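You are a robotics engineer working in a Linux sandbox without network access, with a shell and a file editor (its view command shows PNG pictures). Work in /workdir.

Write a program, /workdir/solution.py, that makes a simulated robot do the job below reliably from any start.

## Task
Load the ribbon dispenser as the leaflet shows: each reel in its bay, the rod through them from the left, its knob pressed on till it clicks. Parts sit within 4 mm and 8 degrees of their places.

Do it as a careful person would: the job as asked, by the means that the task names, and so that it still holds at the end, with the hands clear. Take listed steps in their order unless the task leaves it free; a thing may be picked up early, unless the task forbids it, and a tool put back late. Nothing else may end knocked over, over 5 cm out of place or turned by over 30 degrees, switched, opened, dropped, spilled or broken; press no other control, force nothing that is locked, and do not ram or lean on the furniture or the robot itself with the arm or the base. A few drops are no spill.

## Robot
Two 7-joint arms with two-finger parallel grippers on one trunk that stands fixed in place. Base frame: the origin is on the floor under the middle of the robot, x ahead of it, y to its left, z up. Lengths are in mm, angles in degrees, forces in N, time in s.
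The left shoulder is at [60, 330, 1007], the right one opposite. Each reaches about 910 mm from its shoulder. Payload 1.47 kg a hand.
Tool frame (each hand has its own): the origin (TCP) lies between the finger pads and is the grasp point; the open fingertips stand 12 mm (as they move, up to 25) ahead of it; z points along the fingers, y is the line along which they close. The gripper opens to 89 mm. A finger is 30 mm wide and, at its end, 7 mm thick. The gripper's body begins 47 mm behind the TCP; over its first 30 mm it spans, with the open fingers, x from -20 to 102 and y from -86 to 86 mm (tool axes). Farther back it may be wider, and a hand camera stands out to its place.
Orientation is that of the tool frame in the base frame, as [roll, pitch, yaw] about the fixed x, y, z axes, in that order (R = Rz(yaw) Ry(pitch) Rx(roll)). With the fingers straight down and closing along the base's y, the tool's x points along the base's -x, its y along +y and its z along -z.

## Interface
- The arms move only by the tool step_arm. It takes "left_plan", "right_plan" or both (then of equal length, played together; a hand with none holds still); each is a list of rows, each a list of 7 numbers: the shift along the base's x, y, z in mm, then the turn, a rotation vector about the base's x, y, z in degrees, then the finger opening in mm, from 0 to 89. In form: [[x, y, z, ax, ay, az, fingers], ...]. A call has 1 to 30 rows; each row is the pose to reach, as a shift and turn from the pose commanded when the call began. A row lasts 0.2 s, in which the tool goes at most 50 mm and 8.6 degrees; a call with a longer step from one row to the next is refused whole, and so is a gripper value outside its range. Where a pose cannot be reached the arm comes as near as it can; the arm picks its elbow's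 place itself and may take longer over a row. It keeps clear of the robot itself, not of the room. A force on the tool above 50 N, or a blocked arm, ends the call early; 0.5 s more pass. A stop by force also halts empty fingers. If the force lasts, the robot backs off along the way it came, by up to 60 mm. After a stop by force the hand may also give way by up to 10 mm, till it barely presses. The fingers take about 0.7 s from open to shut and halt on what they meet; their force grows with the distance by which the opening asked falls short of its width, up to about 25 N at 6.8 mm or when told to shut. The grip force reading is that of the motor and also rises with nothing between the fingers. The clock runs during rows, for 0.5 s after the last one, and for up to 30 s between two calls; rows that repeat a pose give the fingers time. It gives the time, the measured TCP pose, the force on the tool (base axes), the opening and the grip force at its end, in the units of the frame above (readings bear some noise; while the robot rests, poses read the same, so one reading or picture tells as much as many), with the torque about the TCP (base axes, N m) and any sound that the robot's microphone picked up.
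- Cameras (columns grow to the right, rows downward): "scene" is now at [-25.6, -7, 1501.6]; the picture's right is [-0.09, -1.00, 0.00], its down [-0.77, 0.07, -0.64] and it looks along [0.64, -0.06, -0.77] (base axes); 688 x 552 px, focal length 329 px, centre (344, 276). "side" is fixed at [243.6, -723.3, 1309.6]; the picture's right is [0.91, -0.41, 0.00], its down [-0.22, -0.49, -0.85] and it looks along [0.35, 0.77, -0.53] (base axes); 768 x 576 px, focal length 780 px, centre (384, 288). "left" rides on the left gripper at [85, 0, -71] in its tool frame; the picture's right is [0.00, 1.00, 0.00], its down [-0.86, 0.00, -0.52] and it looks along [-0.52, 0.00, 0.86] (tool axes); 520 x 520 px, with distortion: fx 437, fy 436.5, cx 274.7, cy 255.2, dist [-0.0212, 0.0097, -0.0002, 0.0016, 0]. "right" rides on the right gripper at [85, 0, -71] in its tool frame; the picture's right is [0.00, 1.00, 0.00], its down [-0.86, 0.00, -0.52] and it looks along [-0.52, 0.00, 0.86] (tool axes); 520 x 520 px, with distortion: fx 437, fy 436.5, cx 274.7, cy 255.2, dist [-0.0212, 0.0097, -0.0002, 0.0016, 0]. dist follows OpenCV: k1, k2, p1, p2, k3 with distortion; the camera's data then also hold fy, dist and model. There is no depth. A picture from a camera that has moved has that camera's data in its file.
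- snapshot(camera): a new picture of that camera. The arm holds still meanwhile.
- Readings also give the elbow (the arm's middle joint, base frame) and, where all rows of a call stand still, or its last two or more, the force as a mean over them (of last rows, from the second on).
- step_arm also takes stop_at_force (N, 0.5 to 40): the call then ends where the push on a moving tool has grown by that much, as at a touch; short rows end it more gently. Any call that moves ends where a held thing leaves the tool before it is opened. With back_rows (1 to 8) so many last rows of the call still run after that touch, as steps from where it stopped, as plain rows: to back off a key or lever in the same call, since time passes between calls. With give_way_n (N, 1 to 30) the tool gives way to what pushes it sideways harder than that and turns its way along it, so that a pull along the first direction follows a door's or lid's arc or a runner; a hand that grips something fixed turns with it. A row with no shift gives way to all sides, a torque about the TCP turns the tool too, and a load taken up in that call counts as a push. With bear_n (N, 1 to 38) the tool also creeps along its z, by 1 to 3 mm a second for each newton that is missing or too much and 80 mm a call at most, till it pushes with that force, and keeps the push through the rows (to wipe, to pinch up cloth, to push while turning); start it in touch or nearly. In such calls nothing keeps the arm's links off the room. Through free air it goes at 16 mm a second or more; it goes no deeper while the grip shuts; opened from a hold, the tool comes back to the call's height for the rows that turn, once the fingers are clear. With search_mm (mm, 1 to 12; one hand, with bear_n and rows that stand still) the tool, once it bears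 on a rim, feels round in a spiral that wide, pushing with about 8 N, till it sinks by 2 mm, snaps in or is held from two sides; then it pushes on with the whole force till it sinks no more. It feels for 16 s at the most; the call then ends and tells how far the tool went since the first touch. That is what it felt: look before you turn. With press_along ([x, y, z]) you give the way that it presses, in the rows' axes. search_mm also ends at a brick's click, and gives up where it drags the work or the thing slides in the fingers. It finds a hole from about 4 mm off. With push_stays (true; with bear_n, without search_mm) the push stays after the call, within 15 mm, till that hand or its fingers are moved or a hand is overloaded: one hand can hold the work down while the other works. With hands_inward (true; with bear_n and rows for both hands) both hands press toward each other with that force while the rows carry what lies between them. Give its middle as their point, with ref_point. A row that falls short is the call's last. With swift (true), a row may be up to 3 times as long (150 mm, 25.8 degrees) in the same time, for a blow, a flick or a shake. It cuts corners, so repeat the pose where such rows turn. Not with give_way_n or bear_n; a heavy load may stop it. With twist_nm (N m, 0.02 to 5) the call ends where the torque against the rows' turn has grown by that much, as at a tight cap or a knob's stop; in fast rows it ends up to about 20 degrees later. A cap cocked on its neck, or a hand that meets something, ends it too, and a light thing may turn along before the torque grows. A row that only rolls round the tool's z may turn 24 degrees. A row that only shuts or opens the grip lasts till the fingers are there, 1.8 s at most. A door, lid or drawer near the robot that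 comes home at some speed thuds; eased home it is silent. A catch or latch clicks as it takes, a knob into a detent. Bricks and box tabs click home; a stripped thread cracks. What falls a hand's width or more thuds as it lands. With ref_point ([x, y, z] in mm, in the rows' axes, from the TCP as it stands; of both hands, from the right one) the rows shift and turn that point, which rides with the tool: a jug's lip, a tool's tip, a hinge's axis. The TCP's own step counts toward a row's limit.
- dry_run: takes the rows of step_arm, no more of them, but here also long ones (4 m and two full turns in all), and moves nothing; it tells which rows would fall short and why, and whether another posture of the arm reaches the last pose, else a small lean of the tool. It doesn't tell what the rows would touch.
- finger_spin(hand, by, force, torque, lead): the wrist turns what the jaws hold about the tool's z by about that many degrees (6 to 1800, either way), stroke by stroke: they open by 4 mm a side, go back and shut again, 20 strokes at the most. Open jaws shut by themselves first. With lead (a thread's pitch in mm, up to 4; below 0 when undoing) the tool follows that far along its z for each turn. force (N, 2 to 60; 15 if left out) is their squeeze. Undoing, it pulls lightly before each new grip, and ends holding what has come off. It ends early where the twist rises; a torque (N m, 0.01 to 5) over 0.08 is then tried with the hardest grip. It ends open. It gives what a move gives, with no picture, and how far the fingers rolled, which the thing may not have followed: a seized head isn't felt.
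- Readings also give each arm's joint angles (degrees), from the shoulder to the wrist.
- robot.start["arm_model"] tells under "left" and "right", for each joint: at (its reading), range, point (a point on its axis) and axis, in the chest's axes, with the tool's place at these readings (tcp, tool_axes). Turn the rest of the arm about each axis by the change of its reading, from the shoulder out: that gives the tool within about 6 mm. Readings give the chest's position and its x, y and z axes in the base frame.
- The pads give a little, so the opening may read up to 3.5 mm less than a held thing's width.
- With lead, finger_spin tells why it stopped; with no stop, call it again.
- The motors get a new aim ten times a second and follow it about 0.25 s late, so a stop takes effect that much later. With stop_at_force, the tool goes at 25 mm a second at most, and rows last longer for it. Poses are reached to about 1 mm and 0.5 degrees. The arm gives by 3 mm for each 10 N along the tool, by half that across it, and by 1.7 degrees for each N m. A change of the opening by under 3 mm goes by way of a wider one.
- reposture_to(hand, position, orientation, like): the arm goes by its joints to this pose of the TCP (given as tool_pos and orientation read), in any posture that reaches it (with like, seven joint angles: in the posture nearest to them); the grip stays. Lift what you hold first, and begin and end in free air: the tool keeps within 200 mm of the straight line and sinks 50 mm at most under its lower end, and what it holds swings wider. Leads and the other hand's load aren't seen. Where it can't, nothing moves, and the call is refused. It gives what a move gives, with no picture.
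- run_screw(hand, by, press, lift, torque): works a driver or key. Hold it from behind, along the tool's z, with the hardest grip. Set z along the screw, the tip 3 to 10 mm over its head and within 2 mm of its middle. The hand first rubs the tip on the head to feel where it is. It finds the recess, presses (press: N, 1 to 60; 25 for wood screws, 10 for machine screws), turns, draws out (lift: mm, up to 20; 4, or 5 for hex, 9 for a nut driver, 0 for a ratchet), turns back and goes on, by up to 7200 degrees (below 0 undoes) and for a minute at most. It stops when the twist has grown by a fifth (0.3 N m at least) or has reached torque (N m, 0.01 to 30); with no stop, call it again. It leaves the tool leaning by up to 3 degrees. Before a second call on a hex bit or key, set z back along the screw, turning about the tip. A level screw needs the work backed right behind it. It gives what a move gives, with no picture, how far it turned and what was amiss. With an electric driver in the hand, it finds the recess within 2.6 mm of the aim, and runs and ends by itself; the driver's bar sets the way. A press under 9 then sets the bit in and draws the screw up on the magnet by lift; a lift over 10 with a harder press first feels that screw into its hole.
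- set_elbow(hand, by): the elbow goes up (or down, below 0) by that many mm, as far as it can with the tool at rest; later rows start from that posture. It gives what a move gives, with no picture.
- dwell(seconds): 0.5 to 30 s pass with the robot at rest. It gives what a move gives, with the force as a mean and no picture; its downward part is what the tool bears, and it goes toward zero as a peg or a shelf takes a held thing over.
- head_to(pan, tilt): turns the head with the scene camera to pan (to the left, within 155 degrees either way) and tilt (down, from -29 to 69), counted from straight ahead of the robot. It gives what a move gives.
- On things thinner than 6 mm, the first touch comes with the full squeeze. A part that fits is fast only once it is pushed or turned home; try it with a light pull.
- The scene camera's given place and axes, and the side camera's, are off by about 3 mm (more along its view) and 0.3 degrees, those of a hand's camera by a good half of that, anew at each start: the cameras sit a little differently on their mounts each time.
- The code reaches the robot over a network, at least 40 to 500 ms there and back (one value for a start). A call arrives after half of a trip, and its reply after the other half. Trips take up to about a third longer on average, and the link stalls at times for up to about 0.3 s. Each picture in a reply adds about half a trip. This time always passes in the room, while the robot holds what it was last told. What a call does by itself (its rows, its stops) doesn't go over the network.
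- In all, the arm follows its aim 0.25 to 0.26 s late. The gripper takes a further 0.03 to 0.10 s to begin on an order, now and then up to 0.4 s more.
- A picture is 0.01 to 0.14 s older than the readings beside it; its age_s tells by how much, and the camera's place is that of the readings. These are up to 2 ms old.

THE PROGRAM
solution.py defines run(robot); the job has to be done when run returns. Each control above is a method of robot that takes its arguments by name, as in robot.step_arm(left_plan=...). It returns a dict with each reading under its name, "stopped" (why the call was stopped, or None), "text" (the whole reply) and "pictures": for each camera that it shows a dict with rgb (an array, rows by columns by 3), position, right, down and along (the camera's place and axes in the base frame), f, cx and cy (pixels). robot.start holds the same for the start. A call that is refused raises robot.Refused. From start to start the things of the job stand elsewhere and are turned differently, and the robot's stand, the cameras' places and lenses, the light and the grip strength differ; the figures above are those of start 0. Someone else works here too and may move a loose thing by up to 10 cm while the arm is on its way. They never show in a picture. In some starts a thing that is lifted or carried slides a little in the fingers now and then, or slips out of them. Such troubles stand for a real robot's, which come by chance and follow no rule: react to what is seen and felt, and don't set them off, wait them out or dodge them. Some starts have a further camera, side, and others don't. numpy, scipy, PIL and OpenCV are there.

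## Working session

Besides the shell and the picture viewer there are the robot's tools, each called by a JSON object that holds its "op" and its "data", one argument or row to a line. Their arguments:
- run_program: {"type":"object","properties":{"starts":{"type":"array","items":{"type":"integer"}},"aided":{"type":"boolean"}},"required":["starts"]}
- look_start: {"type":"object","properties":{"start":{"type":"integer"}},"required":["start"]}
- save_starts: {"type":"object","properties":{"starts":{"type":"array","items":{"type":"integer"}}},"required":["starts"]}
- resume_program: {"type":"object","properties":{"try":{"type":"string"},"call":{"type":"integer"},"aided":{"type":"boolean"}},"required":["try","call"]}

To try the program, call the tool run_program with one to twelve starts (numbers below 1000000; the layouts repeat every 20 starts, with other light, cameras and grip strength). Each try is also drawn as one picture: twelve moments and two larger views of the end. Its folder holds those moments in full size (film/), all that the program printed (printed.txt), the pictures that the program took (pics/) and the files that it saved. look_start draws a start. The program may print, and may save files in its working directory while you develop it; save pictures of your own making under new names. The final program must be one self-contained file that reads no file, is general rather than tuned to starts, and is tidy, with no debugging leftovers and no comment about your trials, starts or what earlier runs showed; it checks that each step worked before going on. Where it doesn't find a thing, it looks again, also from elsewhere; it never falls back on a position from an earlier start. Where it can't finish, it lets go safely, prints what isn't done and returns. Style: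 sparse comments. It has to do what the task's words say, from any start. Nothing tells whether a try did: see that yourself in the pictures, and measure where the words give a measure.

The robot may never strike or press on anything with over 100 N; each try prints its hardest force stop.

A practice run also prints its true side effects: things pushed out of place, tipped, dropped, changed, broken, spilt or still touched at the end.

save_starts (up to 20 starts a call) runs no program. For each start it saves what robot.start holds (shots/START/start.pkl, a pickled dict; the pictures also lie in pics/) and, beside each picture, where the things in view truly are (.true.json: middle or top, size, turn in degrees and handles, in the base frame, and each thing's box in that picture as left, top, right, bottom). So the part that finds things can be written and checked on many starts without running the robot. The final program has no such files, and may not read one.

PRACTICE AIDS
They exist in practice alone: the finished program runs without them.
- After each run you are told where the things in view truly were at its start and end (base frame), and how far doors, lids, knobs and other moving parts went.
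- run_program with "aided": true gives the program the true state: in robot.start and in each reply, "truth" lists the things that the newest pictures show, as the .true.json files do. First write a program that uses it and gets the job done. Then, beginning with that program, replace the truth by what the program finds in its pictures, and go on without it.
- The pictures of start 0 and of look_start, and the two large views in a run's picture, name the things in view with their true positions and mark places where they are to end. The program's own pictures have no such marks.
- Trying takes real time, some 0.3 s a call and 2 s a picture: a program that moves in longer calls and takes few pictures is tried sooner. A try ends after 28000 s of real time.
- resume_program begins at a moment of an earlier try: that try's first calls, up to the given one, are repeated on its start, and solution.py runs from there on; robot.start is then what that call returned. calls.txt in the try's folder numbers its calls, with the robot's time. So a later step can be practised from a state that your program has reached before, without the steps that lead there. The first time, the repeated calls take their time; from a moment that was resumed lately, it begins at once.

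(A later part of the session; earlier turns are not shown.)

```bash
cd /workdir; cat dev/p4_job.py
```

```text
from p3_arm import *  #IMPORT


class Workplace:
    """Looks for things, and moves the hands and what they hold among them."""

    def __init__(self, robot):
        self.link = Link(robot)
        self.arms = self.left, self.right = Arm(self.link, 'left'), Arm(self.link, 'right')
        self.stand, self.rod, self.knob, self.leaflet = Stand(), Rod(), Knob(), Leaflet()
        self.reels = [Reel('red reel', 18, -34.6, (1.0, 0.07, 0.25, 0.12)),
                      Reel('pink reel', 34, -4.0, (0.43, 0.11, 0.11, 0.09)),
                      Reel('purple reel', 26, 30.6, (0.28, 0.44, 0.11, 0.14))]
        self.bodies = [self.stand, *self.reels, self.rod, self.knob, self.leaflet]
        self.middle, self.overview = np.array([620, -50, TABLE + 25]), None

    def other(self, arm):
        return self.left if arm is self.right else self.right

    def nearest(self, point):
        return sorted(self.arms, key=lambda arm: size((arm.shoulder - point)[:2]))

    def snap(self, arm=None):
        name = arm.name if arm else 'scene'
        self.link('dwell', seconds=0.5)
        picture = self.link('snapshot', camera=name)['pictures'][name]
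        given = camera_pose(picture)
        if arm:
            given.p = arm.pose @ arm.mount.p
            arm.check_load()
        hands = [(hand_shape(a.gap, 6 if a is arm else 10), a.pose) for a in self.arms]
        return View(picture, arm.camera if arm else Camera(name), given, self.bodies, hands)

    def points(self, arm, pose, gap=None):
        points = hand_points(round(arm.gap) if gap is None else gap)
        return pose @ (np.r_[points, arm.load.local @ arm.load.shape.corners] if arm.load else points)

    def clear(self, points, margin, but=()):
        for body in self.bodies:
            if body.local and body not in but and not isinstance(body.carrier, Arm):
                needed = max(margin, 15) if body is self.leaflet else margin
                near = body.pose.inv() @ points
                near = near[size(near) < size(body.shape.corners).max() + needed]
                if len(near) and body.shape.distance(near) < needed:
                    return False
        return points[:, 2].min() > TABLE + min(margin, 2)

    def apart(self, points, arm, pose):
        return hand_shape(arm.gap, 10).distance(pose.inv() @ points) > 35

    def raised(self, arm, pose):
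        return pose + Z * max(0, TABLE + 95 - self.points(arm, pose)[:, 2].min())

    def travel(self, arm, goal, alone=True):
        """Up over everything on the table, across and down."""
        if alone:
            self.park(self.other(arm))
        start, end = self.raised(arm, arm.aim), self.raised(arm, goal)
        for shift in lattice([0, -60, -130], [0], [0, 40]):
            if all(self.clear(self.points(arm, pose), 5) for pose in arm.path(start + shift, end + shift)[::2]):
                return arm.move(start, start + shift, end + shift, end, goal)
        raise Trouble(f'there is no free way for the {arm.name} hand')

    def park(self, arm):
        if size(arm.pose.step_to(arm.rest)) > 15:
            self.travel(arm, arm.rest, alone=False)
            if abs(arm.read('joint angles')[2]) > 20 and not arm.load:
                arm.straighten()

    def look(self, arm, target, toward, distance=215, slope=58, beside=()):
        """A picture of target, taken looking toward a heading or as near to it as the arm can."""
        choices = []
        for aside, steeper, yaw in lattice(range(-180, 180, 30), (-10, 0, 12), range(-150, 151, 50)):
            sight = turn((toward + aside) * Z) @ turn((slope + steeper) * Y) @ X
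            R = tool(toward + aside + 180 + yaw)
            R = swing(R @ arm.mount.R[:, 2], sight) @ R
            cost = abs(aside) + abs(steeper) + between(R[:, 2], -Z)
            choices.append((cost, Pose(target - distance * sight - R @ arm.mount.p, R)))
        for _, pose in sorted(choices, key=lambda choice: choice[0]):
            points = self.points(arm, pose, 89)
            if (points[:, 2].min() > TABLE + 70 and self.clear(points, 15) and arm.reaches(pose)
                    and all(self.apart(points, self.other(arm), there) for there in beside)):
                arm.opening = 89
                self.travel(arm, pose, alone=not beside)
                return self.snap(arm)
        raise Trouble(f'the {arm.name} camera cannot get a view')

    def survey(self):
        for arm in self.arms:
            self.park(arm)
        self.overview = self.snap()

    def hints(self, body):
        if body.local:
            yield body.pose.p[:2]
        for _ in range(2):
            self.survey()
            before, body.local = body.local, None
            spots = self.overview.spots(body, self.middle, 480, 2)
            body.local = before
            yield from (spot[:2] for spot in spots)
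        yield from (self.middle + lattice([0], [150, -150, 0, 300, -300], [0]))[:, :2]

    def locate(self, body, hand=None):
        """Finds a body with a hand camera; gives the arm and its picture."""
        for n, hint in enumerate(self.hints(body)):
            spot = np.r_[hint, TABLE + body.middle]
            for _ in range(2):
                free = [arm for arm in self.nearest(spot) if not arm.load]
                arm = hand if hand in free and size((hand.shoulder - spot)[:2]) < 760 else free[0]
                view = self.look(arm, spot, arm.sense * (-50, -130, 60)[n % 3], 230)
                if not (self.track(body, view) or self.search(body, view, spot)):
                    break
                off, spot[:2] = size((body.pose.p - spot)[:2]), body.pose.p[:2]
                if off < 45:
                    return arm, view
        raise Trouble(f'the {body.name} was not found')

    def search(self, body, view, spot):
        before = body.pose
        riders = [(b, b.pose) for b in self.bodies if b.carrier is body]
        if not view.find(body, spot, 170):
            return False
        if riders and abs(wrap(body.pose.yaw - before.yaw)) > 90:
            body.pose = body.pose @ flat((0, 0, 0), 180)
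            fit([body], [view])
        dev_note('search', body, view)  #DEV
        return True

    def track(self, body, view, reach=8):
        """Refits a body near where it should be; tells whether it is there."""
        if not body.local:
            return False
        before = body.local
        fit([body], [view], (reach, 5, 2))
        dev_note('track', body, view)  #DEV
        if view.match(body) > body.sure:
            return True
        body.local = before
        return False

    def calibrate(self, arm):
        """Finds how the camera sits on the hand, from three views of the stand."""
        stand = self.stand
        while not arm.calibrated:
            seen, view = self.locate(stand, arm)
            views, first = [view] if seen is arm else [], stand.pose
            for toward in (-50, -150, 80)[len(views):]:
                views.append(self.look(arm, first @ (25 * Z), arm.sense * toward))
                if not self.track(stand, views[-1], 14) or size(first.step_to(stand.pose)) > 12:
                    raise Trouble('the stand was moved')
            fit([stand], views, (12, 6, 4, 2), arm.camera)
            if not any(body.carrier is stand for body in self.bodies):
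                stand.pose = max((stand.pose, stand.pose @ flat((0, 0, 0), 180)),
                                 key=lambda pose: self.merit(stand, pose, views))
            fit([stand], views, (4, 2), arm.camera)
            dev_note(f'calibrate {Pose().step_to(arm.camera.error)}', stand, *views)  #DEV
            if min(view.match(stand) for view in views) < stand.sure:
                arm.camera.error = Pose()
                raise Trouble('the views of the stand disagree')
            arm.calibrated = True

    def merit(self, body, pose, views):
        body.pose = pose
        return sum(view.match(body) for view in views)

    def room(self, but=None):
        """Cells of the table, and how far each is from the table's edge and from anything on it."""
        self.survey()
        view, step = self.overview, 4
        xs, ys = np.arange(330, 900, step), np.arange(-600, 500, step)
        cells = lattice(xs, ys, [TABLE])
        chroma = view.sample(view.chroma, view.project(cells))
        round_stand = size((cells - self.stand.pose.p)[:, :2]) < 140
        front = round_stand & (chroma[:, 0] < np.percentile(chroma[round_stand, 0], 40))
        free = size((chroma - np.median(chroma[front], 0)) / (0.07, 0.1)) < 1
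        if but:
            back = but.pose.inv()
            free |= but.shape.hides(back @ view.pose.p, back @ cells, 12)
        free = cv2.medianBlur(free.reshape(len(xs), len(ys)).astype(np.uint8), 3)
        # The table's front face looks like 20 mm more of its top.
        free[5:] &= (np.cumsum(free, 0) > 5)[5:]
        room = step * cv2.distanceTransform(np.pad(free, 1), cv2.DIST_L2, 5)[1:-1, 1:-1]
        dev_image('room', room)  #DEV

        def at(points):
            i, j = ((points[..., k] - along[0]) / step for k, along in enumerate((xs, ys)))
            return room[np.clip(i.round(), 0, len(xs) - 1).astype(int), np.clip(j.round(), 0, len(ys) - 1).astype(int)]
        return cells[room.ravel() > 15], at

    def stretch(self, points):
        return np.max([size((points - arm.shoulder)[..., :2]) for arm in self.arms], 0)

    def grips(self, body):
        """Tool poses that close across a round part's diameter, the firmest first."""
        pose, tip, choices = body.pose, fingertip(2 * body.radius), []
        line = np.linspace(*body.grip, 12)
        lying = abs(pose.axis[2]) < 0.85
        bottom = (pose @ body.shape.ring(0, body.radius)[0])[:, 2].min() - body.grip[1] * abs(pose.axis[2])
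        floor = bottom + body.sunk if lying and bottom > TABLE + 5 else max(bottom, TABLE) + 2.5
        across, deep = lattice(np.arange(-18, 18.1, 1.5), np.arange(-3, 19, 1.0)).T
        for yaw, tilt in lattice((pose.yaw, pose.yaw + 180) if lying else range(0, 360, 30), range(-30, 61, 10)):
            R = tool(yaw, tilt)
            R = swing(R[:, 1], unit(R[:, 1] - pose.axis * (pose.axis @ R[:, 1]))) @ R
            x, _, z = pose.axis @ R
            covered = (np.clip((16 - np.abs(across[:, None] + x * line)) / 2, 0, 1)
                       * np.clip((deep[:, None] - z * line + 1) / 7, 0, 1)).mean(1)
            places = pose.p - np.c_[across, 0 * deep, tip - deep] @ R.T
            lowest = places[:, 2] + tip * R[2, 2] - 15 * abs(R[2, 0]) - (body.radius + 18) * abs(R[2, 1])
            worth = covered - 0.01 * np.abs(across) - 0.004 * abs(tilt - body.tilt) - 0.003 * np.abs(deep - 8)
            good = np.flatnonzero((lowest >= floor) & (covered > 0.25))
            choices += [(worth[i], Pose(places[i], R)) for i in good]
        return [pose for _, pose in sorted(choices, key=lambda choice: -choice[0])]

    def plan(self, arm, body, uses, like=None):
        """A grip that is free here and at one of the tool poses that uses gives for it."""
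        width, known = round(2 * body.radius), {}

        def reaches(pose):
            key = tuple(pose.R.round(1).ravel())
            if key not in known:
                known[key] = arm.reaches(pose) and arm.reaches(self.raised(arm, pose))
            return known[key]

        def free(pose):
            return all(self.clear(pose @ hand_points(gap), 2, [body]) for gap in (width, width + 22))

        for pose in self.grips(body):
            if (like is None or size(like.step_to(pose)[3:]) < 7) and reaches(pose):
                if any(reaches(use) and free(use) for use in uses(pose.inv() @ body.pose)) and free(pose):
                    return pose
        return None

    def pick(self, arm, body, view, uses):
        """Takes a part that view shows; tells whether there was a grip for it."""
        pose = self.plan(arm, body, uses)
        if pose is None:
            return False
        self.park(self.other(arm))
        arm.opening, seen = round(2 * body.radius) + 22, body.pose
        self.travel(arm, pose @ Pose(-48 * Z))
        close = self.snap(arm)
        if not self.track(body, close, 14) or size(seen.p - body.pose.p) > 12:
            raise Trouble(f'the {body.name} is not where it was')
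        fit([body], [close, view], (5, 3, 2))
        if close.match(body) < body.sure:
            self.track(body, close, 14)
        dev_note('pick', body, close, view)  #DEV
        pose = self.plan(arm, body, uses, pose)
        if pose is None:
            raise Trouble(f'the {body.name} cannot be gripped as planned')
        arm.move(pose @ Pose(-28 * Z))
        if not arm.feel(pose.p - arm.pose.p, 5, 4):
            arm.move(pose @ Pose(-48 * Z))
            raise Trouble(f'the fingers met something at the {body.name}')
        arm.settle(pose, 0.8)
        arm.take(body, 2 * body.radius)
        body.local.p[1] = 0
        arm.move(arm.aim + 12 * Z, self.raised(arm, arm.aim + 12 * Z))
        return True

    def measure_load(self, arm, view):
        """Finds how the held part sits in the fingers."""
        body = arm.load
        if self.track(body, view, 14):
            return
        lies = [(body.pose.R.T @ arm.pose.R[:, 1]) * pitch for pitch in range(-60, 61, 6)]
        if not view.find_near(body, [body.pose.R @ turn(lie) for lie in lies]):
            raise Trouble(f'the {body.name} does not show in the fingers')

    def free_spot(self):
        cells, room = self.room()
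        worth = 4 * np.minimum(room(cells), 60) - np.maximum(self.stretch(cells) - 630, 0) * 2
        worth -= 0.1 * np.abs(cells[:, 1] - self.stand.pose.p[1])
        return cells[worth.argmax()]

    def on_table(self, body, spot):
        def uses(grip):
            for yaw in (90, 60, 120) if body is self.knob else (-90, 90, 0, 180):
                yield placing(grip, spot + (body.radius + 0.5) * Z, turn(yaw * Z) @ X)
        return uses

    def put_down(self, arm, spot=None):
        body = arm.load
        spot = self.free_spot() if spot is None else spot
        for pose in self.on_table(body, spot)(body.local):
            if arm.reaches(pose) and self.clear(self.points(arm, pose + 10 * Z), 2):
                self.travel(arm, pose + 15 * Z)
                if arm.feel(-11 * Z):
                    arm.feel(-8 * Z, 1.8, 0.6)
                arm.release()
                return arm.move(self.raised(arm, arm.aim))
        raise Trouble(f'there is no place to put the {body.name} down')

    def fetch(self, body, arms, uses):
        """Takes a part with one of arms; if none can grip it for its use, it is first laid out on the table."""
        for _ in range(3):
            view = self.examine(body, arms[0])
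            for arm in arms:
                if self.pick(arm, body, view, uses):
                    return arm
            spot = self.free_spot()
            for arm in self.nearest(body.pose.p):
                if self.pick(arm, body, view, self.on_table(body, spot)):
                    self.put_down(arm, spot)
                    break
            else:
                break
        raise Trouble(f'no hand can grip the {body.name}')

    def examine(self, body, hand):
        arm, view = self.locate(body, hand)
        if body is self.knob:
            pose = body.pose
            toward = pose.yaw if arm.sense * pose.axis[1] < 0 else pose.yaw + 180
            close = self.look(arm, pose.p, toward, 190, 48)
            if not self.track(body, close, 14):
                raise Trouble('the knob is not where it was')
            fit([body], [view, close])
            if (close.hole(body) > 0) != (body.pose.axis @ (close.pose.p - body.pose.p) > 0):
                body.pose = body.pose @ flat((0, 0, 0), 180)
            dev_note(f'hole {close.hole(body):.2f}', body, close)  #DEV
        return view


class Job(Workplace):
    def prepare(self):
        for arm in self.arms:
            arm.fingers(89)
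            arm.straighten()
        for pan, tilt in ((0, 52), (-12, 46), (12, 58)):
            self.link('head_to', pan=pan, tilt=tilt)
            self.survey()
            for spot in self.overview.spots(self.stand, self.middle, 350, 2):
                if self.overview.find_leaflet(self.leaflet, spot + 150 * X):
                    dev_note('leaflet', self.leaflet, self.overview)  #DEV
                    self.stand.pose = flat((*spot[:2], TABLE), -90)
                    return
        raise Trouble('the stand and its leaflet were not found')

    def set_stand(self):
        """Brings the stand where both hands reach it, with its left end to the left."""
        stand = self.stand
        near = self.nearest(stand.pose.p)[0]
        if near.calibrated:
            self.locate(stand, near)
        self.calibrate(near)
        cells, room = self.room(stand)
        foot = lattice(np.linspace(-68, 68, 9), np.linspace(-42, 42, 5), [0])
        if not self.handy() or room(stand.pose @ foot).min() < 15:
            space = room(cells[:, None] + flat((0, 0, 0), -90) @ foot).min(1)
            worth = (3 * np.minimum(space, 30) + np.minimum(space, 70) - 0.2 * size(cells - stand.pose.p)
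                     - 2 * np.maximum(self.stretch(cells) - 650, 0))
            self.carry_stand(flat(cells[worth.argmax()], -90), lambda pose: room(pose @ foot).min())
            if self.other(near).calibrated:
                self.locate(stand)
        self.calibrate(self.other(near))
        if not self.handy():
            raise Trouble('the stand is not in its working place')

    def handy(self):
        return abs(wrap(self.stand.pose.yaw + 90)) < 20 and self.stretch(self.stand.pose.p) < 715

    def carry_stand(self, goal, space):
        stand = self.stand
        for tilt, arm, end in itertools.product((0, 15), self.nearest(stand.pose.p), (180, 0)):
            grip = Pose(43 * Z, tool(end, tilt))
            poses = stand.pose @ grip, goal @ grip
            if all(arm.reaches(pose + up * Z) and self.clear(pose @ hand_points(89), 5, [stand] + self.loaded())
                   for pose in poses for up in (0, 80)):
                break
        else:
            raise Trouble('no hand can carry the stand')
        arm.opening, seen = 89, stand.pose
        self.travel(arm, poses[0] + 75 * Z)
        if not self.track(stand, self.snap(arm), 14) or size(seen.step_to(stand.pose)) > 10:
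            raise Trouble('the stand was moved')
        arm.move(stand.pose @ grip + 35 * Z)
        if not arm.feel(-35 * Z, 5, 4):
            raise Trouble('the fingers met something at the stand')
        arm.settle(stand.pose @ grip, 1.0)
        arm.take(stand, 60)
        lift = 8 if min(space(pose @ stand.local) for pose in arm.path(arm.aim, poses[1])) > 10 else 75
        if all(self.clear(self.points(arm, pose + lift * Z), 3, self.loaded()) for pose in arm.path(arm.aim, poses[1])):
            arm.move(arm.aim + lift * Z, poses[1] + lift * Z, poses[1] + 8 * Z)
        else:
            self.travel(arm, poses[1] + 8 * Z)
        arm.feel(-12 * Z, 3, 1)
        arm.release()
        stand.pose = goal
        arm.move(self.raised(arm, arm.aim))

    def loaded(self):
        return [body for body in self.bodies if body.carrier is self.stand]

    def on_axis(self, x, z=HOLE):
        return self.stand.pose @ (x, 0, z)

    def load_reel(self, reel):
        stand = self.stand

        def uses(grip):
            for side in (-1, 1):
                yield placing(grip, self.on_axis(reel.bay, SEAT + 1), side * np.sign(grip.axis[0]) * stand.pose.axis)

        def seat():
            return next(pose for pose in uses(reel.local) if arm.reaches(pose))

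        arm = self.fetch(reel, self.arms[::-1], uses)
        self.travel(arm, seat() + 62 * Z)
        for _ in range(3):
            view = self.snap(arm)
            self.measure_load(arm, view)
            if not self.track(stand, view, 12):
                self.locate(stand)
                self.travel(arm, seat() + 62 * Z)
                continue
            goal, off_wall = seat(), -reel.bay / 15 * stand.pose.axis
            arm.settle(goal + 50 * Z + off_wall, 0.8)
            entered = arm.feel(-28 * Z, 3, 3)
            for height, depth in ((20.5, 3), (17.5, 3.5)):
                if entered:
                    arm.settle(goal + height * Z, 0.3)
                    dev_check(self, arm, reel, stand)  #DEV
                    entered = arm.feel(-depth * Z, 2.5, 0.5)
            if entered and arm.feel(-10 * Z, 4, 1.5):
                arm.feel(-5 * Z, 2.5, 0.6)
            if arm.pose.p[2] < goal.p[2] + 5:
                break
            arm.move(arm.aim + 25 * Z, goal + 62 * Z)
        else:
            raise Trouble(f'the {reel.name} does not go into its bay')
        arm.release(stand)
        reel.local = Pose((reel.bay, 0, SEAT))
        arm.move(arm.aim + 75 * Z)
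        self.verify([reel], arm)

    def verify(self, parts, arm):
        """Checks in a new picture that parts sit in the stand; one that does not is taken off its list."""
        view = self.look(arm, self.on_axis(0, 40), -40 * arm.sense)
        if not self.track(self.stand, view, 12):
            view = self.locate(self.stand)[1]
        for part in parts:
            place = part.local
            seen = self.track(part, view)
            off, askew = size(part.local.p - place.p), between(part.local.axis, place.axis)
            dev_note(f'verify {part.local.p} {askew:.1f}', part, view)  #DEV
            if not seen or off > 3.5 or askew > 6:
                part.ride(None)
                raise Trouble(f'the {part.name} is not in its place')

    def thread_rod(self):
        stand, rod, arm = self.stand, self.rod, self.left
        home = -WALL - SHOULDER

        def entered(grip, depth):
            return placing(grip, self.on_axis(depth - WALL - TIP), stand.pose.axis)

        full = TIP - SHOULDER
        self.fetch(rod, [arm], lambda grip: [entered(grip, full + 2)] if grip.axis[0] > 0 else [])
        self.travel(arm, entered(rod.local, -14))
        own = self.snap(arm)
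        self.measure_load(arm, own)
        sweep = [entered(rod.local, depth) for depth in (-14, 60, full)]
        view = self.look(self.right, self.on_axis(-50, 40), stand.pose.yaw + 115, 260, 48, sweep)
        if not self.track(stand, view, 12):
            raise Trouble('the stand was moved')
        fit([rod], [view], (16, 6, 3))
        fit([rod], [own, view], (10, 5, 3, 2))
        dev_note('rod', rod, own, view)  #DEV
        arm.settle(entered(rod.local, -6), 0.3)
        depth = -6
        for stage in (14, 55, 95, 112, full - 0.5):
            before = stand.pose
            free = arm.feel((stage - depth) * stand.pose.axis, 6, 2.5)
            depth = stage
            view = self.snap(self.right)
            if not free or not self.track(stand, view, 12) or size(before.p - stand.pose.p) > 3:
                raise Trouble('the rod met something on its way in')
            arm.settle(entered(rod.local, depth), 0.5)
        arm.release(stand)
        rod.local = Pose((home, 0, HOLE))
        arm.move(self.raised(arm, arm.aim))
        self.park(arm)
        self.verify([rod], self.right)

    def press_knob(self):
        stand, knob, arm = self.stand, self.knob, self.right

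        def off_wall(grip, gap):
            return placing(grip, self.on_axis(WALL + 12 + gap, HOLE - 0.3), -stand.pose.axis)

        self.fetch(knob, [arm], lambda grip: [off_wall(grip, -2)])
        self.travel(arm, off_wall(knob.local, 30))
        view = self.snap(arm)
        self.measure_load(arm, view)
        self.track(stand, view, 12)
        stop = Pose(R=turn(stand.pose.R @ (-30 * Y)) @ tool(stand.pose.yaw + 90))
        stop.p = self.on_axis(-WALL - 24.3) - stop.R @ (0, 7 * np.sign(stop.R[:, 1] @ stand.pose.axis), fingertip(0))
        self.left.fingers(0)
        self.travel(self.left, stop + -8 * stand.pose.axis, alone=False)
        self.left.settle(stop + -8 * stand.pose.axis, 0.6)
        self.left.feel(8 * stand.pose.axis, 3, 1)
        view = self.snap(arm)
        self.track(stand, view, 12)
        self.measure_load(arm, view)
        arm.settle(off_wall(knob.local, 21), 0.3)
        for _ in range(10):  #DEV
            free = arm.feel(-3 * stand.pose.axis, 25, 0.7)  #DEV
            self.snap(arm)  #DEV
            if not free or 'click' in self.link.readings['text'] or dev_clicked(): break  #DEV
        arm.release(stand)
        knob.local = flat((WALL + 12.5, 0, HOLE), 180)
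        self.left.move(self.left.aim + -10 * stand.pose.axis)
        for hand in self.arms:
            hand.move(self.raised(hand, hand.aim))
        self.verify([*self.reels, self.rod, knob], arm)

    def attempt(self, step, *arguments):
        for tries_left in range(4, -1, -1):
            try:
                return step(*arguments)
            except Trouble as trouble:
                print(trouble)
                dev_trouble(trouble)  #DEV
                if not tries_left:
                    raise


def run(robot):
    job = Job(robot)
    dev_start(job)  #DEV
    job.attempt(job.prepare)
    job.attempt(job.set_stand)
    for reel in job.reels:
        job.attempt(job.load_reel, reel)
    job.attempt(job.thread_rod)
    job.attempt(job.press_knob)
    job.survey()
```

```bash
cd /workdir; sed -n '200,400p' runs/009_start0/log.txt | cut -c1-260; ls runs/009_start0 | head -100
```

```text
  179 319.2 right n3 [ 0.  0.  0.  0.  0.  0. 74.]  -> [554.5, -129.6, 804.3] F [-0.05, -0.1, -0.05] gap 74.1 J [ 16 117 -77]  
  180 320.8 right n5 [ 0.  0. 75.  0. -0.  0. 74.]  -> [553.5, -130.1, 881.4] F [-0.27, 0.02, 0.41] gap 74.1 J [ 17 114 -76]  
  181 324.4 right n14 [-21.1  53.4  13.1 -10.1  -4.9  48.9  89. ]  -> [533.3, -77.5, 893.9] F [-0.03, -0.03, 0.14] gap 88.4 J [  23  108 -105]  
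  183 None snapshot right {'taken': ''} cpu 21
track stand [554.23 -93.36 740.  ] yaw -89.75 pitch 0.00 match [0.46]  ([554.0, -94.0, 774.0], -90.0, 0)
track purple reel [ 554.23 -124.78  789.17] yaw -89.86 pitch -0.05 match [0.67] ('local', array([31.42, -0.14, 49.17]), array([57.3 , -0.11, -0.05])) ([554.0, -125.0, 789.0], 2.0, 90)
verify [31.42 -0.14 49.17] 0.1 purple reel [ 554.23 -124.78  789.17] yaw -89.86 pitch -0.05 match [0.67] ('local', array([31.42, -0.14, 49.17]), array([57.3 , -0.11, -0.05])) ([554.0, -125.0, 789.0], 2.0, 90)
  184 330.4 right n18 [-183.1 -353.   136.3    0.9    0.3  -70.    89. ]  -> [350.1, -429.2, 1028.8] F [-0.06, -0.15, -0.22] gap 88.4 J [ -2 137 -88]  
  186 None snapshot scene {'taken': ''} cpu 22
  187 335.8 left n15 [ 189.4 -255.6 -142.3    0.8   -0.2  -60.1   89. ]  -> [541.4, 174.1, 887.7] F [0.37, -0.09, -0.1] gap 89.0 J [  18  116 -108]  
  189 None snapshot left {'taken': ''} cpu 22
search rod [562.8  195.02 766.06] yaw -102.36 pitch -0.30 match [0.76]  ([549.0, 133.0, 766.0], -70.0, 90)
  190 343.1 left n9 [ 23.7  28.1 -56.3  -0.8   0.4  27.5  44. ]  -> [563.0, 202.7, 829.9] F [0.02, 0.05, 0.01] gap 43.5 J [ 12 116 -84]  
  192 None snapshot left {'taken': ''} cpu 26
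track rod [562.58 194.68 766.61] yaw -102.44 pitch 0.11 match [0.72]  ([549.0, 133.0, 766.0], -70.0, 90)
pick rod [562.61 194.78 766.5 ] yaw -102.44 pitch -0.04 match [0.72 0.75]  ([549.0, 133.0, 766.0], -70.0, 90)
  193 346.1 left n3 [  0.5  -0.4 -19.   -0.    0.1  -0.1  44. ]  -> [562.9, 202.1, 811.9] F [0.24, -0.08, -0.46] gap 43.5 J [ 12 116 -83]  
  194 348.3 left n8 [  1.3  -0.  -28.4   0.    0.    0.   44. ] 5 -> [564.9, 202.4, 783.5] F [0.7, 0.1, -1.0] gap 43.5 J [ 11 116 -83]  
  195 350.0 left n3 [0. 0. 0. 0. 0. 0. 0.]  -> [565.0, 202.5, 783.5] F [0.26, 0.11, 0.03] gap 22.2 J [ 11 117 -83]  
  196 352.0 left n7 [ 0.   0.  79.7 -0.   0.   0.   0. ]  -> [563.0, 204.1, 862.7] F [-0.17, -0.29, -0.14] gap 22.2 J [ 13 114 -85]  
  197 354.5 left n9 [-10.6 -81.4 -53.9  -0.1   0.   12.7   0. ]  -> [554.8, 120.9, 809.0] F [0.25, -0.29, -0.36] gap 22.2 J [ 13 112 -62]  
  199 None snapshot left {'taken': ''} cpu 26
track rod [554.86 112.86 791.98] yaw -89.98 pitch 1.47 match [0.7] ('local', array([ 7.85, -0.02, 17.26]), array([57.28,  0.28, -1.17])) ([555.0, 49.0, 792.0], -25.0, 90)
  200 362.9 right n25 [  76.2  375.1 -153.6   34.3  -60.6  -26.2   89. ]  -> [426.5, -54.8, 876.5] F [0.25, -0.25, -0.17] gap 88.4 J [-28 158 -10]  
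  202 None snapshot right {'taken': ''} cpu 28
track stand [554.58 -94.13 740.  ] yaw -89.65 pitch 0.00 match [0.53]  ([554.0, -94.0, 774.0], -90.0, 0)
rod rod [554.88 113.22 791.75] yaw -90.00 pitch 0.29 match [0.66 0.7 ] ('local', array([ 7.39, -0.14, 17.19]), array([57.29,  0.3 ,  0.01])) ([555.0, 49.0, 792.0], -23.0, 90)
  203 366.0 left n3 [-0.9 -9.1  0.2  0.2  0.   0.4  0. ]  -> [552.3, 111.2, 809.7] F [-0.08, -0.1, -0.5] gap 22.2 J [ 14 112 -60]  
  204 367.1 left n2 [ 0.6  0.7 -0.4  0.2  0.   0.2  0. ]  -> [554.3, 112.2, 809.4] F [-0.3, 0.3, -1.1] gap 22.2 J [ 13 111 -60]  
  205 368.1 left n2 [-0.8  0.  -0.2 -0.1 -0.  -0.1  0. ]  -> [553.5, 112.0, 809.2] F [0.0, 0.1, -1.2] gap 22.2 J [ 13 111 -60]  
  206 369.1 left n2 [-0.2  0.2 -0.  -0.1 -0.  -0.1  0. ]  -> [553.5, 112.0, 809.2] F [0.2, -0.5, -0.1] gap 22.2 J [ 13 111 -60]  
  207 370.1 left n2 [-0.2  0.2 -0.  -0.1 -0.  -0.1  0. ]  -> [553.5, 112.4, 808.7] F [-0.5, -1.1, -0.4] gap 22.2 J [ 13 112 -60]  
  208 371.2 left n2 [-0.2 -0.1  0.3  0.1  0.   0.2  0. ]  -> [553.5, 112.4, 809.5] F [-0.8, 0.2, -0.9] gap 22.2 J [ 13 112 -60]  
  209 372.2 left n2 [-0.2 -0.1 -0.2  0.1  0.  -0.1  0. ]  -> [553.0, 112.5, 809.1] F [-0.3, 0.4, 0.1] gap 22.2 J [ 13 112 -60]  
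  210 374.6 left n9 [  0.1 -20.    0.    0.    0.    0.    0. ] 6 -> [552.6, 93.3, 809.4] F [-0.2, -0.2, -1.3] gap 22.2 J [ 14 110 -58]  
  212 None snapshot right {'taken': ''} cpu 28
track stand [554.59 -93.96 740.  ] yaw -89.66 pitch 0.00 match [0.53]  ([554.0, -94.0, 774.0], -90.0, 0)
  213 377.2 left n2 [ 0.6 -0.6  0.1  0.1  0.  -0.1  0. ]  -> [553.0, 91.4, 809.1] F [0.2, 0.4, 0.4] gap 22.2 J [ 14 109 -58]  
  214 378.3 left n2 [0.2 0.7 0.1 0.1 0.  0.2 0. ]  -> [553.0, 93.0, 809.4] F [0.7, -1.2, 0.5] gap 22.2 J [ 14 109 -58]  
  215 379.3 left n2 [ 0.2 -0.4 -0.2 -0.1 -0.   0.1  0. ]  -> [553.2, 92.0, 809.3] F [0.2, 0.0, 0.5] gap 22.2 J [ 14 109 -58]  
  216 383.4 left n17 [  0.2 -41.    0.    0.    0.    0.    0. ] 6 -> [553.3, 50.5, 808.9] F [-0.5, 1.1, 0.8] gap 22.2 J [ 14 104 -53]  
  218 None snapshot right {'taken': ''} cpu 28
track stand [554.53 -93.94 740.  ] yaw -89.62 pitch 0.00 match [0.54]  ([554.0, -94.0, 774.0], -90.0, 0)
  219 386.0 left n2 [-0.   0.7  0.1 -0.1 -0.1 -0.   0. ]  -> [553.8, 51.0, 809.0] F [-1.9, -0.9, 0.1] gap 22.2 J [ 14 104 -54]  
  220 390.0 left n17 [  0.3 -40.    0.    0.    0.    0.    0. ] 6 -> [553.6, 13.9, 808.6] F [-0.6, -0.2, -0.4] gap 22.2 J [ 14  99 -50]  
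  222 None snapshot right {'taken': ''} cpu 29
track stand [554.62 -94.12 740.  ] yaw -89.64 pitch 0.00 match [0.55]  ([554.0, -94.0, 774.0], -90.0, 0)
  223 392.7 left n2 [ 0.1 -1.8  0.4  0.1  0.4 -0.2  0. ]  -> [553.7, 12.0, 809.1] F [-0.4, 1.1, -1.6] gap 22.2 J [ 14  98 -50]  
  224 393.7 left n2 [ 0.1 -0.5  0.1 -0.1 -0.1 -0.2  0. ]  -> [553.8, 9.9, 809.3] F [-0.7, -0.9, -1.5] gap 22.2 J [ 14  98 -50]  
  225 394.8 left n2 [-0.   1.  -0.1  0.1  0.   0.2  0. ]  -> [553.9, 11.4, 809.7] F [-0.1, 0.3, -0.3] gap 22.2 J [ 14  98 -50]  
  226 395.8 left n2 [-0.1 -0.1 -0.4  0.1  0.   0.2  0. ]  -> [553.9, 11.3, 809.3] F [-0.7, -0.6, -2.0] gap 22.2 J [ 14  98 -50]  
  227 397.8 left n7 [  0.1 -17.    0.    0.    0.    0.    0. ] 6 -> [553.8, -7.3, 808.8] F [-0.5, 0.6, -0.4] gap 22.2 J [ 14  95 -48]  
  229 None snapshot right {'taken': ''} cpu 29
track stand [554.66 -94.13 740.  ] yaw -89.68 pitch 0.00 match [0.54]  ([554.0, -94.0, 774.0], -90.0, 0)
  230 400.5 left n2 [ 0.2  1.1  0.3 -0.  -0.  -0.1  0. ]  -> [554.1, -5.9, 809.0] F [-0.4, -0.6, -0.3] gap 22.2 J [ 14  95 -48]  
  231 402.3 left n6 [  0.1 -14.    0.    0.    0.    0.    0. ] 6 -> [554.4, -19.3, 809.6] F [-1.7, 1.0, -1.3] gap 22.2 J [ 14  93 -47]  
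  233 None snapshot right {'taken': ''} cpu 29
track stand [554.74 -94.18 740.  ] yaw -89.65 pitch 0.00 match [0.55]  ([554.0, -94.0, 774.0], -90.0, 0)
  234 404.9 left n2 [-0.2 -0.5 -0.2 -0.1 -0.1  0.   0. ]  -> [554.4, -19.7, 809.4] F [-1.1, 0.9, -0.5] gap 22.2 J [ 14  93 -47]  
  235 406.5 left n3 [ 0.  0.  0.  0.  0.  0. 42.]  -> [554.3, -19.6, 809.4] F [-0.2, 0.23, -0.03] gap 41.4 J [ 14  93 -47]  
  236 408.0 left n4 [ 0.   0.  49.2  0.   0.   0.  42. ]  -> [551.8, -21.5, 858.9] F [-0.31, 0.17, 0.18] gap 41.4 J [ 16  91 -48]  
  237 412.8 left n21 [-202.6  450.7  171.3    0.    -0.1   19.4   42. ]  -> [350.1, 432.2, 1028.7] F [-0.09, 0.12, 0.07] gap 41.4 J [-11 137 -83]  
  238 419.6 right n30 [ 95.3 -19.8  15.7 -58.1  35.7  79.5  89. ]  -> [520.6, -74.5, 890.4] F [-0.5, 0.1, 0.0] gap 88.4 J [-41  65  56]  
  239 422.1 right n9 [11.8 -2.4  1.6 -6.9 -3.4 11.1 89. ]  -> [534.6, -77.3, 893.3] F [-0.49, 0.23, -0.37] gap 88.4 J [-42  54  51]  
  241 None snapshot right {'taken': ''} cpu 30
track stand [554.18 -93.28 740.  ] yaw -89.79 pitch 0.00 match [0.44]  ([554.0, -94.0, 774.0], -90.0, 0)
track rod [554.06 -27.   791.81] yaw -89.91 pitch 0.18 match [0.59] ('local', array([-66.28,   0.13,  51.81]), array([57.3 , -0.13,  0.18])) ([554.0, -91.0, 791.0], 0.0, 90)
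verify [-66.28   0.13  51.81] 0.2 rod [554.06 -27.   791.81] yaw -89.91 pitch 0.18 match [0.59] ('local', array([-66.28,   0.13,  51.81]), array([57.3 , -0.13,  0.18])) ([554.0, -91.0, 791.0], 0.0, 90)
  242 428.1 right n18 [-184.  -352.9  136.6    0.9    0.1  -69.9   89. ]  -> [349.5, -430.3, 1028.9] F [0.11, -0.22, 0.13] gap 88.4 J [-111  112   69]  
  243 432.5 reposture_to   cpu 30
  245 None snapshot scene {'taken': ''} cpu 30
  246 439.6 right n24 [ 218.9  535.6 -143.2   -0.8    0.2   60.1   89. ]  -> [568.5, 105.4, 886.3] F [0.01, -0.21, -0.4] gap 88.4 J [ 27  63 -79]  
  248 None snapshot right {'taken': ''} cpu 31
search knob [592.63  77.08 762.93] yaw 77.95 pitch -0.06 match [0.65]  ([592.0, 78.0, 764.0], -15.0, 90)
  249 445.0 right n13 [ 25.8 -17.9 -30.6   2.1   0.4 -52.   89. ]  -> [594.3, 88.2, 857.0] F [-0.15, -0.07, 0.03] gap 88.4 J [ 18  64 -34]  
  251 None snapshot right {'taken': ''} cpu 32
track knob [592.    77.74 764.19] yaw 77.21 pitch 0.60 match [0.65]  ([592.0, 78.0, 764.0], -15.0, 90)
hole 0.22 knob [592.03  77.75 764.26] yaw 77.48 pitch 0.19 match [0.65]  ([592.0, 78.0, 764.0], -15.0, 90)
  252 448.0 right n4 [ -4.  -17.6 -24.1  -1.2   0.2  -0.5  44. ]  -> [590.0, 70.2, 832.2] F [-0.03, 0.31, -0.01] gap 44.2 J [ 20  71 -32]  
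  254 None snapshot right {'taken': ''} cpu 32
track knob [591.85  77.82 764.28] yaw 77.30 pitch 0.76 match [0.65]  ([592.0, 78.0, 764.0], -15.0, 90)
pick knob [591.9   77.91 764.53] yaw 77.61 pitch 0.44 match [0.65 0.63]  ([592.0, 78.0, 764.0], -15.0, 90)
  255 451.0 right n3 [  0.1   0.3 -19.7  -0.1   0.    0.2  44. ]  -> [590.8, 69.6, 811.9] F [0.54, -0.02, -0.41] gap 44.2 J [ 20  71 -32]  
  256 453.1 right n7 [ -0.5   1.  -27.4   0.    0.    0.   44. ] 5 -> [592.0, 69.6, 784.3] F [0.4, 0.3, 0.0] gap 44.2 J [ 19  72 -32]  
  257 454.1 right n2 [-1.2  0.7  0.2  0.2  0.  -0.1 44. ]  -> [590.4, 70.6, 785.3] F [0.2, 0.5, 0.2] gap 44.2 J [ 19  72 -32]  
  258 455.7 right n3 [0. 0. 0. 0. 0. 0. 0.]  -> [590.3, 70.1, 785.0] F [0.21, -0.08, 0.51] gap 22.0 J [ 19  73 -32]  
  259 457.8 right n7 [ 0.   0.  81.5  0.  -0.  -0.   0. ]  -> [590.1, 71.7, 867.1] F [-0.28, -0.16, 0.06] gap 22.0 J [ 20  68 -33]  
  260 462.0 right n18 [ -34.9 -269.3  -54.6   -0.3    0.    12.7    0. ]  -> [554.8, -195.6, 813.0] F [0.08, -0.16, -0.24] gap 22.0 J [ 20 118 -67]  
  262 None snapshot right {'taken': ''} cpu 32
track knob [ 554.7  -188.59  792.24] yaw 90.21 pitch -0.76 match [0.63] ('local', array([ 7.22, -0.05, 20.82]), array([57.29, -0.11,  0.46])) ([555.0, -188.0, 792.0], -64.0, 89)
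track stand [554.48 -93.53 740.  ] yaw -89.84 pitch 0.00 match [0.43]  ([554.0, -94.0, 774.0], -90.0, 0)
  263 465.2 left n3 [0. 0. 0. 0. 0. 0. 0.]  -> [350.3, 432.0, 1028.7] F [-0.02, 0.06, 0.07] gap 0.2 J [-11 137 -83]  
  264 470.5 left n23 [ 204.1 -419.5 -219.6  -26.3   18.3   68.4    0. ]  -> [556.0, 11.8, 810.2] F [0.41, 0.1, -0.67] gap 0.2 J [ 15 111  -6]  
  265 471.5 left n2 [-1.3 -0.2 -0.3  0.  -0.1  0.2  0. ]  -> [554.9, 10.6, 810.2] F [-0.4, -0.6, 0.0] gap 0.2 J [ 15 112  -6]  
  266 472.6 left n2 [-0.5  0.7 -0.3  0.  -0.1 -0.2  0. ]  -> [553.9, 12.1, 809.1] F [-0.3, -0.3, -0.3] gap 0.2 J [ 16 112  -6]  
  267 473.6 left n2 [ 0.2 -0.4  0.4  0.  -0.1 -0.2  0. ]  -> [555.1, 12.0, 809.0] F [-0.1, -0.1, -0.2] gap 0.2 J [ 16 111  -6]  
  268 474.6 left n2 [-0.6 -0.3  0.5  0.  -0.1  0.2  0. ]  -> [553.9, 11.0, 810.1] F [-0.2, -0.6, -0.3] gap 0.2 J [ 16 112  -6]  
  269 477.1 left n9 [ 0. -8.  0.  0.  0.  0.  0.] 3 -> [553.8, 3.3, 811.1] F [0.3, -0.7, -0.4] gap 0.2 J [ 16 111  -5]  
  271 None snapshot right {'taken': ''} cpu 33
track stand [554.6  -93.51 740.  ] yaw -89.94 pitch 0.00 match [0.43]  ([554.0, -94.0, 774.0], -90.0, 0)
track knob [ 554.68 -188.59  792.23] yaw 90.24 pitch -0.81 match [0.63] ('local', array([ 7.22, -0.07, 20.83]), array([57.29, -0.14,  0.51])) ([555.0, -188.0, 792.0], -64.0, 89)
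  272 479.9 right n3 [ 0.1  8.2 -0.2  0.7 -0.  -0.3  0. ]  -> [554.9, -187.8, 811.5] F [-0.12, -0.11, 0.05] gap 22.0 J [ 21 117 -67]  
  273 481.0 right n2 [-0.1 -0.4  0.7  0.  -0.1 -0.1  0. ]  -> [554.9, -189.0, 812.5] F [-0.8, -0.5, 0.0] gap 22.0 J [ 20 117 -67]  
  274 482.0 right n2 [-0.1  0.4 -0.   0.  -0.1  0.2  0. ]  -> [554.8, -187.9, 813.4] F [0.9, 0.0, -0.7] gap 22.0 J [ 21 117 -67]  
  275 483.1 right n2 [-0.  -0.4 -0.7  0.  -0.1 -0.1  0. ]  -> [553.6, -189.0, 812.3] F [0.4, 0.2, 1.4] gap 22.0 J [ 21 118 -67]  
  276 484.1 right n2 [ 0.8  0.4  0.1  0.  -0.1 -0.1  0. ]  -> [554.4, -189.0, 812.4] F [0.4, -0.7, -0.6] gap 22.0 J [ 20 118 -67]  
  277 485.1 right n2 [0.2 0.4 0.  0.  0.1 0.1 0. ]  -> [554.6, -187.7, 812.1] F [0.6, -0.5, 0.3] gap 22.0 J [ 20 118 -66]  
  278 486.1 right n2 [ 0.1 -0.5  0.3  0.   0.1  0.1  0. ]  -> [554.6, -187.7, 812.1] F [-0.1, -0.7, -0.6] gap 22.0 J [ 20 118 -66]  
  279 487.2 right n2 [ 0.1 -0.5  0.3  0.   0.1  0.1  0. ]  -> [555.4, -189.1, 812.7] F [0.4, -1.0, -0.4] gap 22.0 J [ 21 117 -67]  
  280 488.8 right n5 [-0.  3. -0.  0.  0.  0.  0.] 25 -> [555.1, -185.4, 813.4] F [0.5, 0.0, -0.7] gap 22.0 J [ 21 117 -67]  
  282 None snapshot right {'taken': ''} cpu 33
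  283 491.8 right n5 [-0.  3. -0.  0.  0.  0.  0.] 25 -> [556.2, -184.7, 812.1] F [-0.3, -0.8, -0.3] gap 22.0 J [ 21 117 -67]  
  285 None snapshot right {'taken': ''} cpu 33
  286 494.8 right n5 [-0.  3. -0.  0.  0.  0.  0.] 25 -> [555.0, -180.3, 812.2] F [-0.7, -1.2, 0.9] gap 22.0 J [ 21 116 -66]  
  288 None snapshot right {'taken': ''} cpu 33
  289 497.8 right n5 [-0.  3. -0.  0.  0.  0.  0.] 25 -> [555.1, -177.7, 812.4] F [0.1, -1.1, 0.6] gap 22.0 J [ 21 116 -66]  
  291 None snapshot right {'taken': ''} cpu 33
  292 500.8 right n5 [-0.  3. -0.  0.  0.  0.  0.] 25 -> [554.7, -174.5, 813.0] F [-0.3, -0.4, -0.3] gap 22.0 J [ 21 116 -66]  
  294 None snapshot right {'taken': ''} cpu 33
  295 503.8 right n5 [-0.  3. -0.  0.  0.  0.  0.] 25 -> [555.5, -171.5, 812.7] F [-0.4, 0.4, 0.1] gap 22.0 J [ 21 116 -65]  
  297 None snapshot right {'taken': ''} cpu 33
  298 506.8 right n5 [-0.  3. -0.  0.  0.  0.  0.] 25 -> [555.3, -168.0, 812.6] F [-1.4, -1.6, -0.1] gap 22.0 J [ 21 116 -65]  
  300 None snapshot right {'taken': ''} cpu 34
  301 509.8 right n5 [-0.  3. -0.  0.  0.  0.  0.] 25 -> [555.2, -167.7, 813.0] F [-1.0, -4.8, -0.1] gap 22.0 J [ 21 115 -64]  
  303 None snapshot right {'taken': ''} cpu 34
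  304 512.8 right n5 [-0.  3. -0.  0.  0.  0.  0.] 25 -> [556.0, -167.0, 813.0] F [-1.1, -7.2, 0.8] gap 22.0 J [ 21 115 -64]  
  306 None snapshot right {'taken': ''} cpu 34
  307 515.8 right n5 [-0.  3. -0.  0.  0.  0.  0.] 25 -> [555.7, -164.5, 812.8] F [-1.0, -8.5, 1.6] gap 22.0 J [ 21 115 -64]  {'heard': 'snap'}
  309 None snapshot right {'taken': ''} cpu 34
  310 518.8 right n3 [ 0.  0.  0.  0.  0.  0. 42.]  -> [554.7, -159.5, 812.7] F [-0.25, -1.71, 0.22] gap 42.1 J [ 21 115 -64]  
  311 520.1 left n3 [-0. 10. -0.  0.  0. -0.  0.]  -> [554.0, 12.2, 811.4] F [-0.32, 0.18, 0.2] gap 0.2 J [ 16 112  -6]  
  312 521.5 left n4 [ 0.  0. 49.  0.  0.  0.  0.]  -> [553.5, 14.8, 861.4] F [-0.09, 0.0, 0.42] gap 0.2 J [ 15 112  -2]  
  313 523.0 right n4 [ 0.   0.  45.8 -0.   0.   0.  42. ]  -> [554.0, -159.3, 860.3] F [-0.11, 0.01, 0.15] gap 42.1 J [ 22 113 -66]  
  314 528.0 left n21 [-203.5  416.2  169.4   26.3  -18.1  -68.5    0. ]  -> [349.8, 430.2, 1030.5] F [0.15, 0.14, 0.18] gap 0.2 J [-11 137 -82]  
  315 531.1 right n12 [-21.6  82.7  34.1  -1.2  -0.9  49.9  89. ]  -> [532.1, -76.7, 892.6] F [-0.09, -0.08, -0.15] gap 88.9 J [  32  108 -102]  
  317 None snapshot right {'taken': ''} cpu 34
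track stand [554.69 -90.63 740.  ] yaw -90.03 pitch 0.00 match [0.47]  ([555.0, -91.0, 774.0], -90.0, 0)
track red reel [554.22 -56.7  790.47] yaw -90.13 pitch -0.11 match [0.57] ('local', array([-33.93,  -0.49,  50.47]), array([57.3 , -0.1 , -0.11])) ([555.0, -57.0, 789.0], 0.0, 90)
verify [-33.93  -0.49  50.47] 0.3 red reel [554.22 -56.7  790.47] yaw -90.13 pitch -0.11 match [0.57] ('local', array([-33.93,  -0.49,  50.47]), array([57.3 , -0.1 , -0.11])) ([555.0, -57.0, 789.0], 0.0, 90)
track pink reel [554.48 -87.47 790.07] yaw -90.30 pitch 0.22 match [0.66] ('local', array([-3.16, -0.22, 50.07]), array([57.29, -0.26,  0.22])) ([555.0, -87.0, 789.0], 0.0, 90)
verify [-3.16 -0.22 50.07] 0.2 pink reel [554.48 -87.47 790.07] yaw -90.30 pitch 0.22 match [0.66] ('local', array([-3.16, -0.22, 50.07]), array([57.29, -0.26,  0.22])) ([555.0, -87.0, 789.0], 0.0, 90)
track purple reel [ 554.5  -122.06  789.87] yaw -90.21 pitch 0.16 match [0.68] ('local', array([31.43, -0.18, 49.87]), array([57.3 , -0.18,  0.16])) ([555.0, -122.0, 789.0], 0.0, 90)
verify [31.43 -0.18 49.87] 0.2 purple reel [ 554.5  -122.06  789.87] yaw -90.21 pitch 0.16 match [0.68] ('local', array([31.43, -0.18, 49.87]), array([57.3 , -0.18,  0.16])) ([555.0, -122.0, 789.0], 0.0, 90)
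track rod [555.04 -24.25 791.58] yaw -90.34 pitch 1.32 match [0.58] ('local', array([-66.38,   0.31,  51.58]), array([57.28, -0.31,  1.32])) ([555.0, -88.0, 791.0], 0.0, 90)
verify [-66.38   0.31  51.58] 1.2 rod [555.04 -24.25 791.58] yaw -90.34 pitch 1.32 match [0.58] ('local', array([-66.38,   0.31,  51.58]), array([57.28, -0.31,  1.32])) ([555.0, -88.0, 791.0], 0.0, 90)
track knob [ 555.1  -159.95  790.56] yaw 91.49 pitch 2.46 match [0.7] ('local', array([69.32,  0.45, 50.56]), array([-57.22,  -1.52,   2.46])) ([555.0, -159.0, 791.0], 2.0, 90)
verify [69.32  0.45 50.56] 2.9 knob [ 555.1  -159.95  790.56] yaw 91.49 pitch 2.46 match [0.7] ('local', array([69.32,  0.45, 50.56]), array([-57.22,  -1.52,   2.46])) ([555.0, -159.0, 791.0], 2.0, 90)
  318 537.8 right n18 [-182.7 -353.5  137.     0.8    0.3  -69.9   89. ]  -> [348.8, -432.6, 1029.6] F [-0.09, -0.34, -0.31] gap 88.9 J [  6 137 -93]  
  320 None snapshot scene {'taken': ''} cpu 35
calls.txt
film
film.png
log.txt
o007_001_leaflet_leaflet.jpg
o010_002_track_stand.jpg
o010_003_search_stand.jpg
o013_004_track_stand.jpg
o016_005_track_stand.jpg
o016_006_calibrate_stand.jpg
o016_007_calibrate_stand.jpg
o021_room.png
o024_008_track_stand.jpg
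o036_009_track_stand.jpg
o039_010_track_stand.jpg
o042_011_track_stand.jpg
o042_012_calibrate_stand.jpg
o042_013_calibrate_stand.jpg
o050_014_search_red.jpg
o053_015_track_red.jpg
o053_016_pick_red.jpg
o053_017_pick_red.jpg
o061_018_track_red.jpg
o061_019_track_stand.jpg
o074_020_check_red.jpg
o074_021_check_stand.jpg
o078_022_check_red.jpg
o078_023_check_stand.jpg
o086_024_track_stand.jpg
o086_025_track_red.jpg
o086_026_verify_red.jpg
o092_027_search_pink.jpg
o096_028_track_pink.jpg
o096_029_pick_pink.jpg
o096_030_pick_pink.jpg
o105_031_track_pink.jpg
o105_032_track_stand.jpg
o116_033_check_pink.jpg
o116_034_check_stand.jpg
o127_035_check_pink.jpg
o127_036_check_stand.jpg
o135_037_track_stand.jpg
o135_038_track_pink.jpg
o135_039_verify_pink.jpg
o141_040_search_purple.jpg
o144_041_track_purple.jpg
o144_042_pick_purple.jpg
o144_043_pick_purple.jpg
o152_044_track_purple.jpg
o152_045_track_stand.jpg
o164_046_check_purple.jpg
o164_047_check_stand.jpg
o175_048_check_purple.jpg
o175_049_check_stand.jpg
o183_050_track_stand.jpg
o183_051_track_purple.jpg
o183_052_verify_purple.jpg
o189_053_search_rod.jpg
o192_054_track_rod.jpg
o192_055_pick_rod.jpg
o192_056_pick_rod.jpg
o199_057_track_rod.jpg
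o202_058_track_stand.jpg
o202_059_rod_rod.jpg
o202_060_rod_rod.jpg
o212_061_track_stand.jpg
o218_062_track_stand.jpg
o222_063_track_stand.jpg
o229_064_track_stand.jpg
o233_065_track_stand.jpg
o241_066_track_stand.jpg
o241_067_track_rod.jpg
o241_068_verify_rod.jpg
o248_069_search_knob.jpg
o251_070_track_knob.jpg
o251_071_hole_knob.jpg
o254_072_track_knob.jpg
o254_073_pick_knob.jpg
o254_074_pick_knob.jpg
o262_075_track_knob.jpg
o262_076_track_stand.jpg
o271_077_track_stand.jpg
o271_078_track_knob.jpg
o317_079_track_stand.jpg
o317_080_track_red.jpg
o317_081_verify_red.jpg
o317_082_track_pink.jpg
o317_083_verify_pink.jpg
o317_084_track_purple.jpg
o317_085_verify_purple.jpg
o317_086_track_rod.jpg
o317_087_verify_rod.jpg
o317_088_track_knob.jpg
o317_089_verify_knob.jpg
pics
printed.txt
read007.json
read010.json
read013.json
read016.json
```

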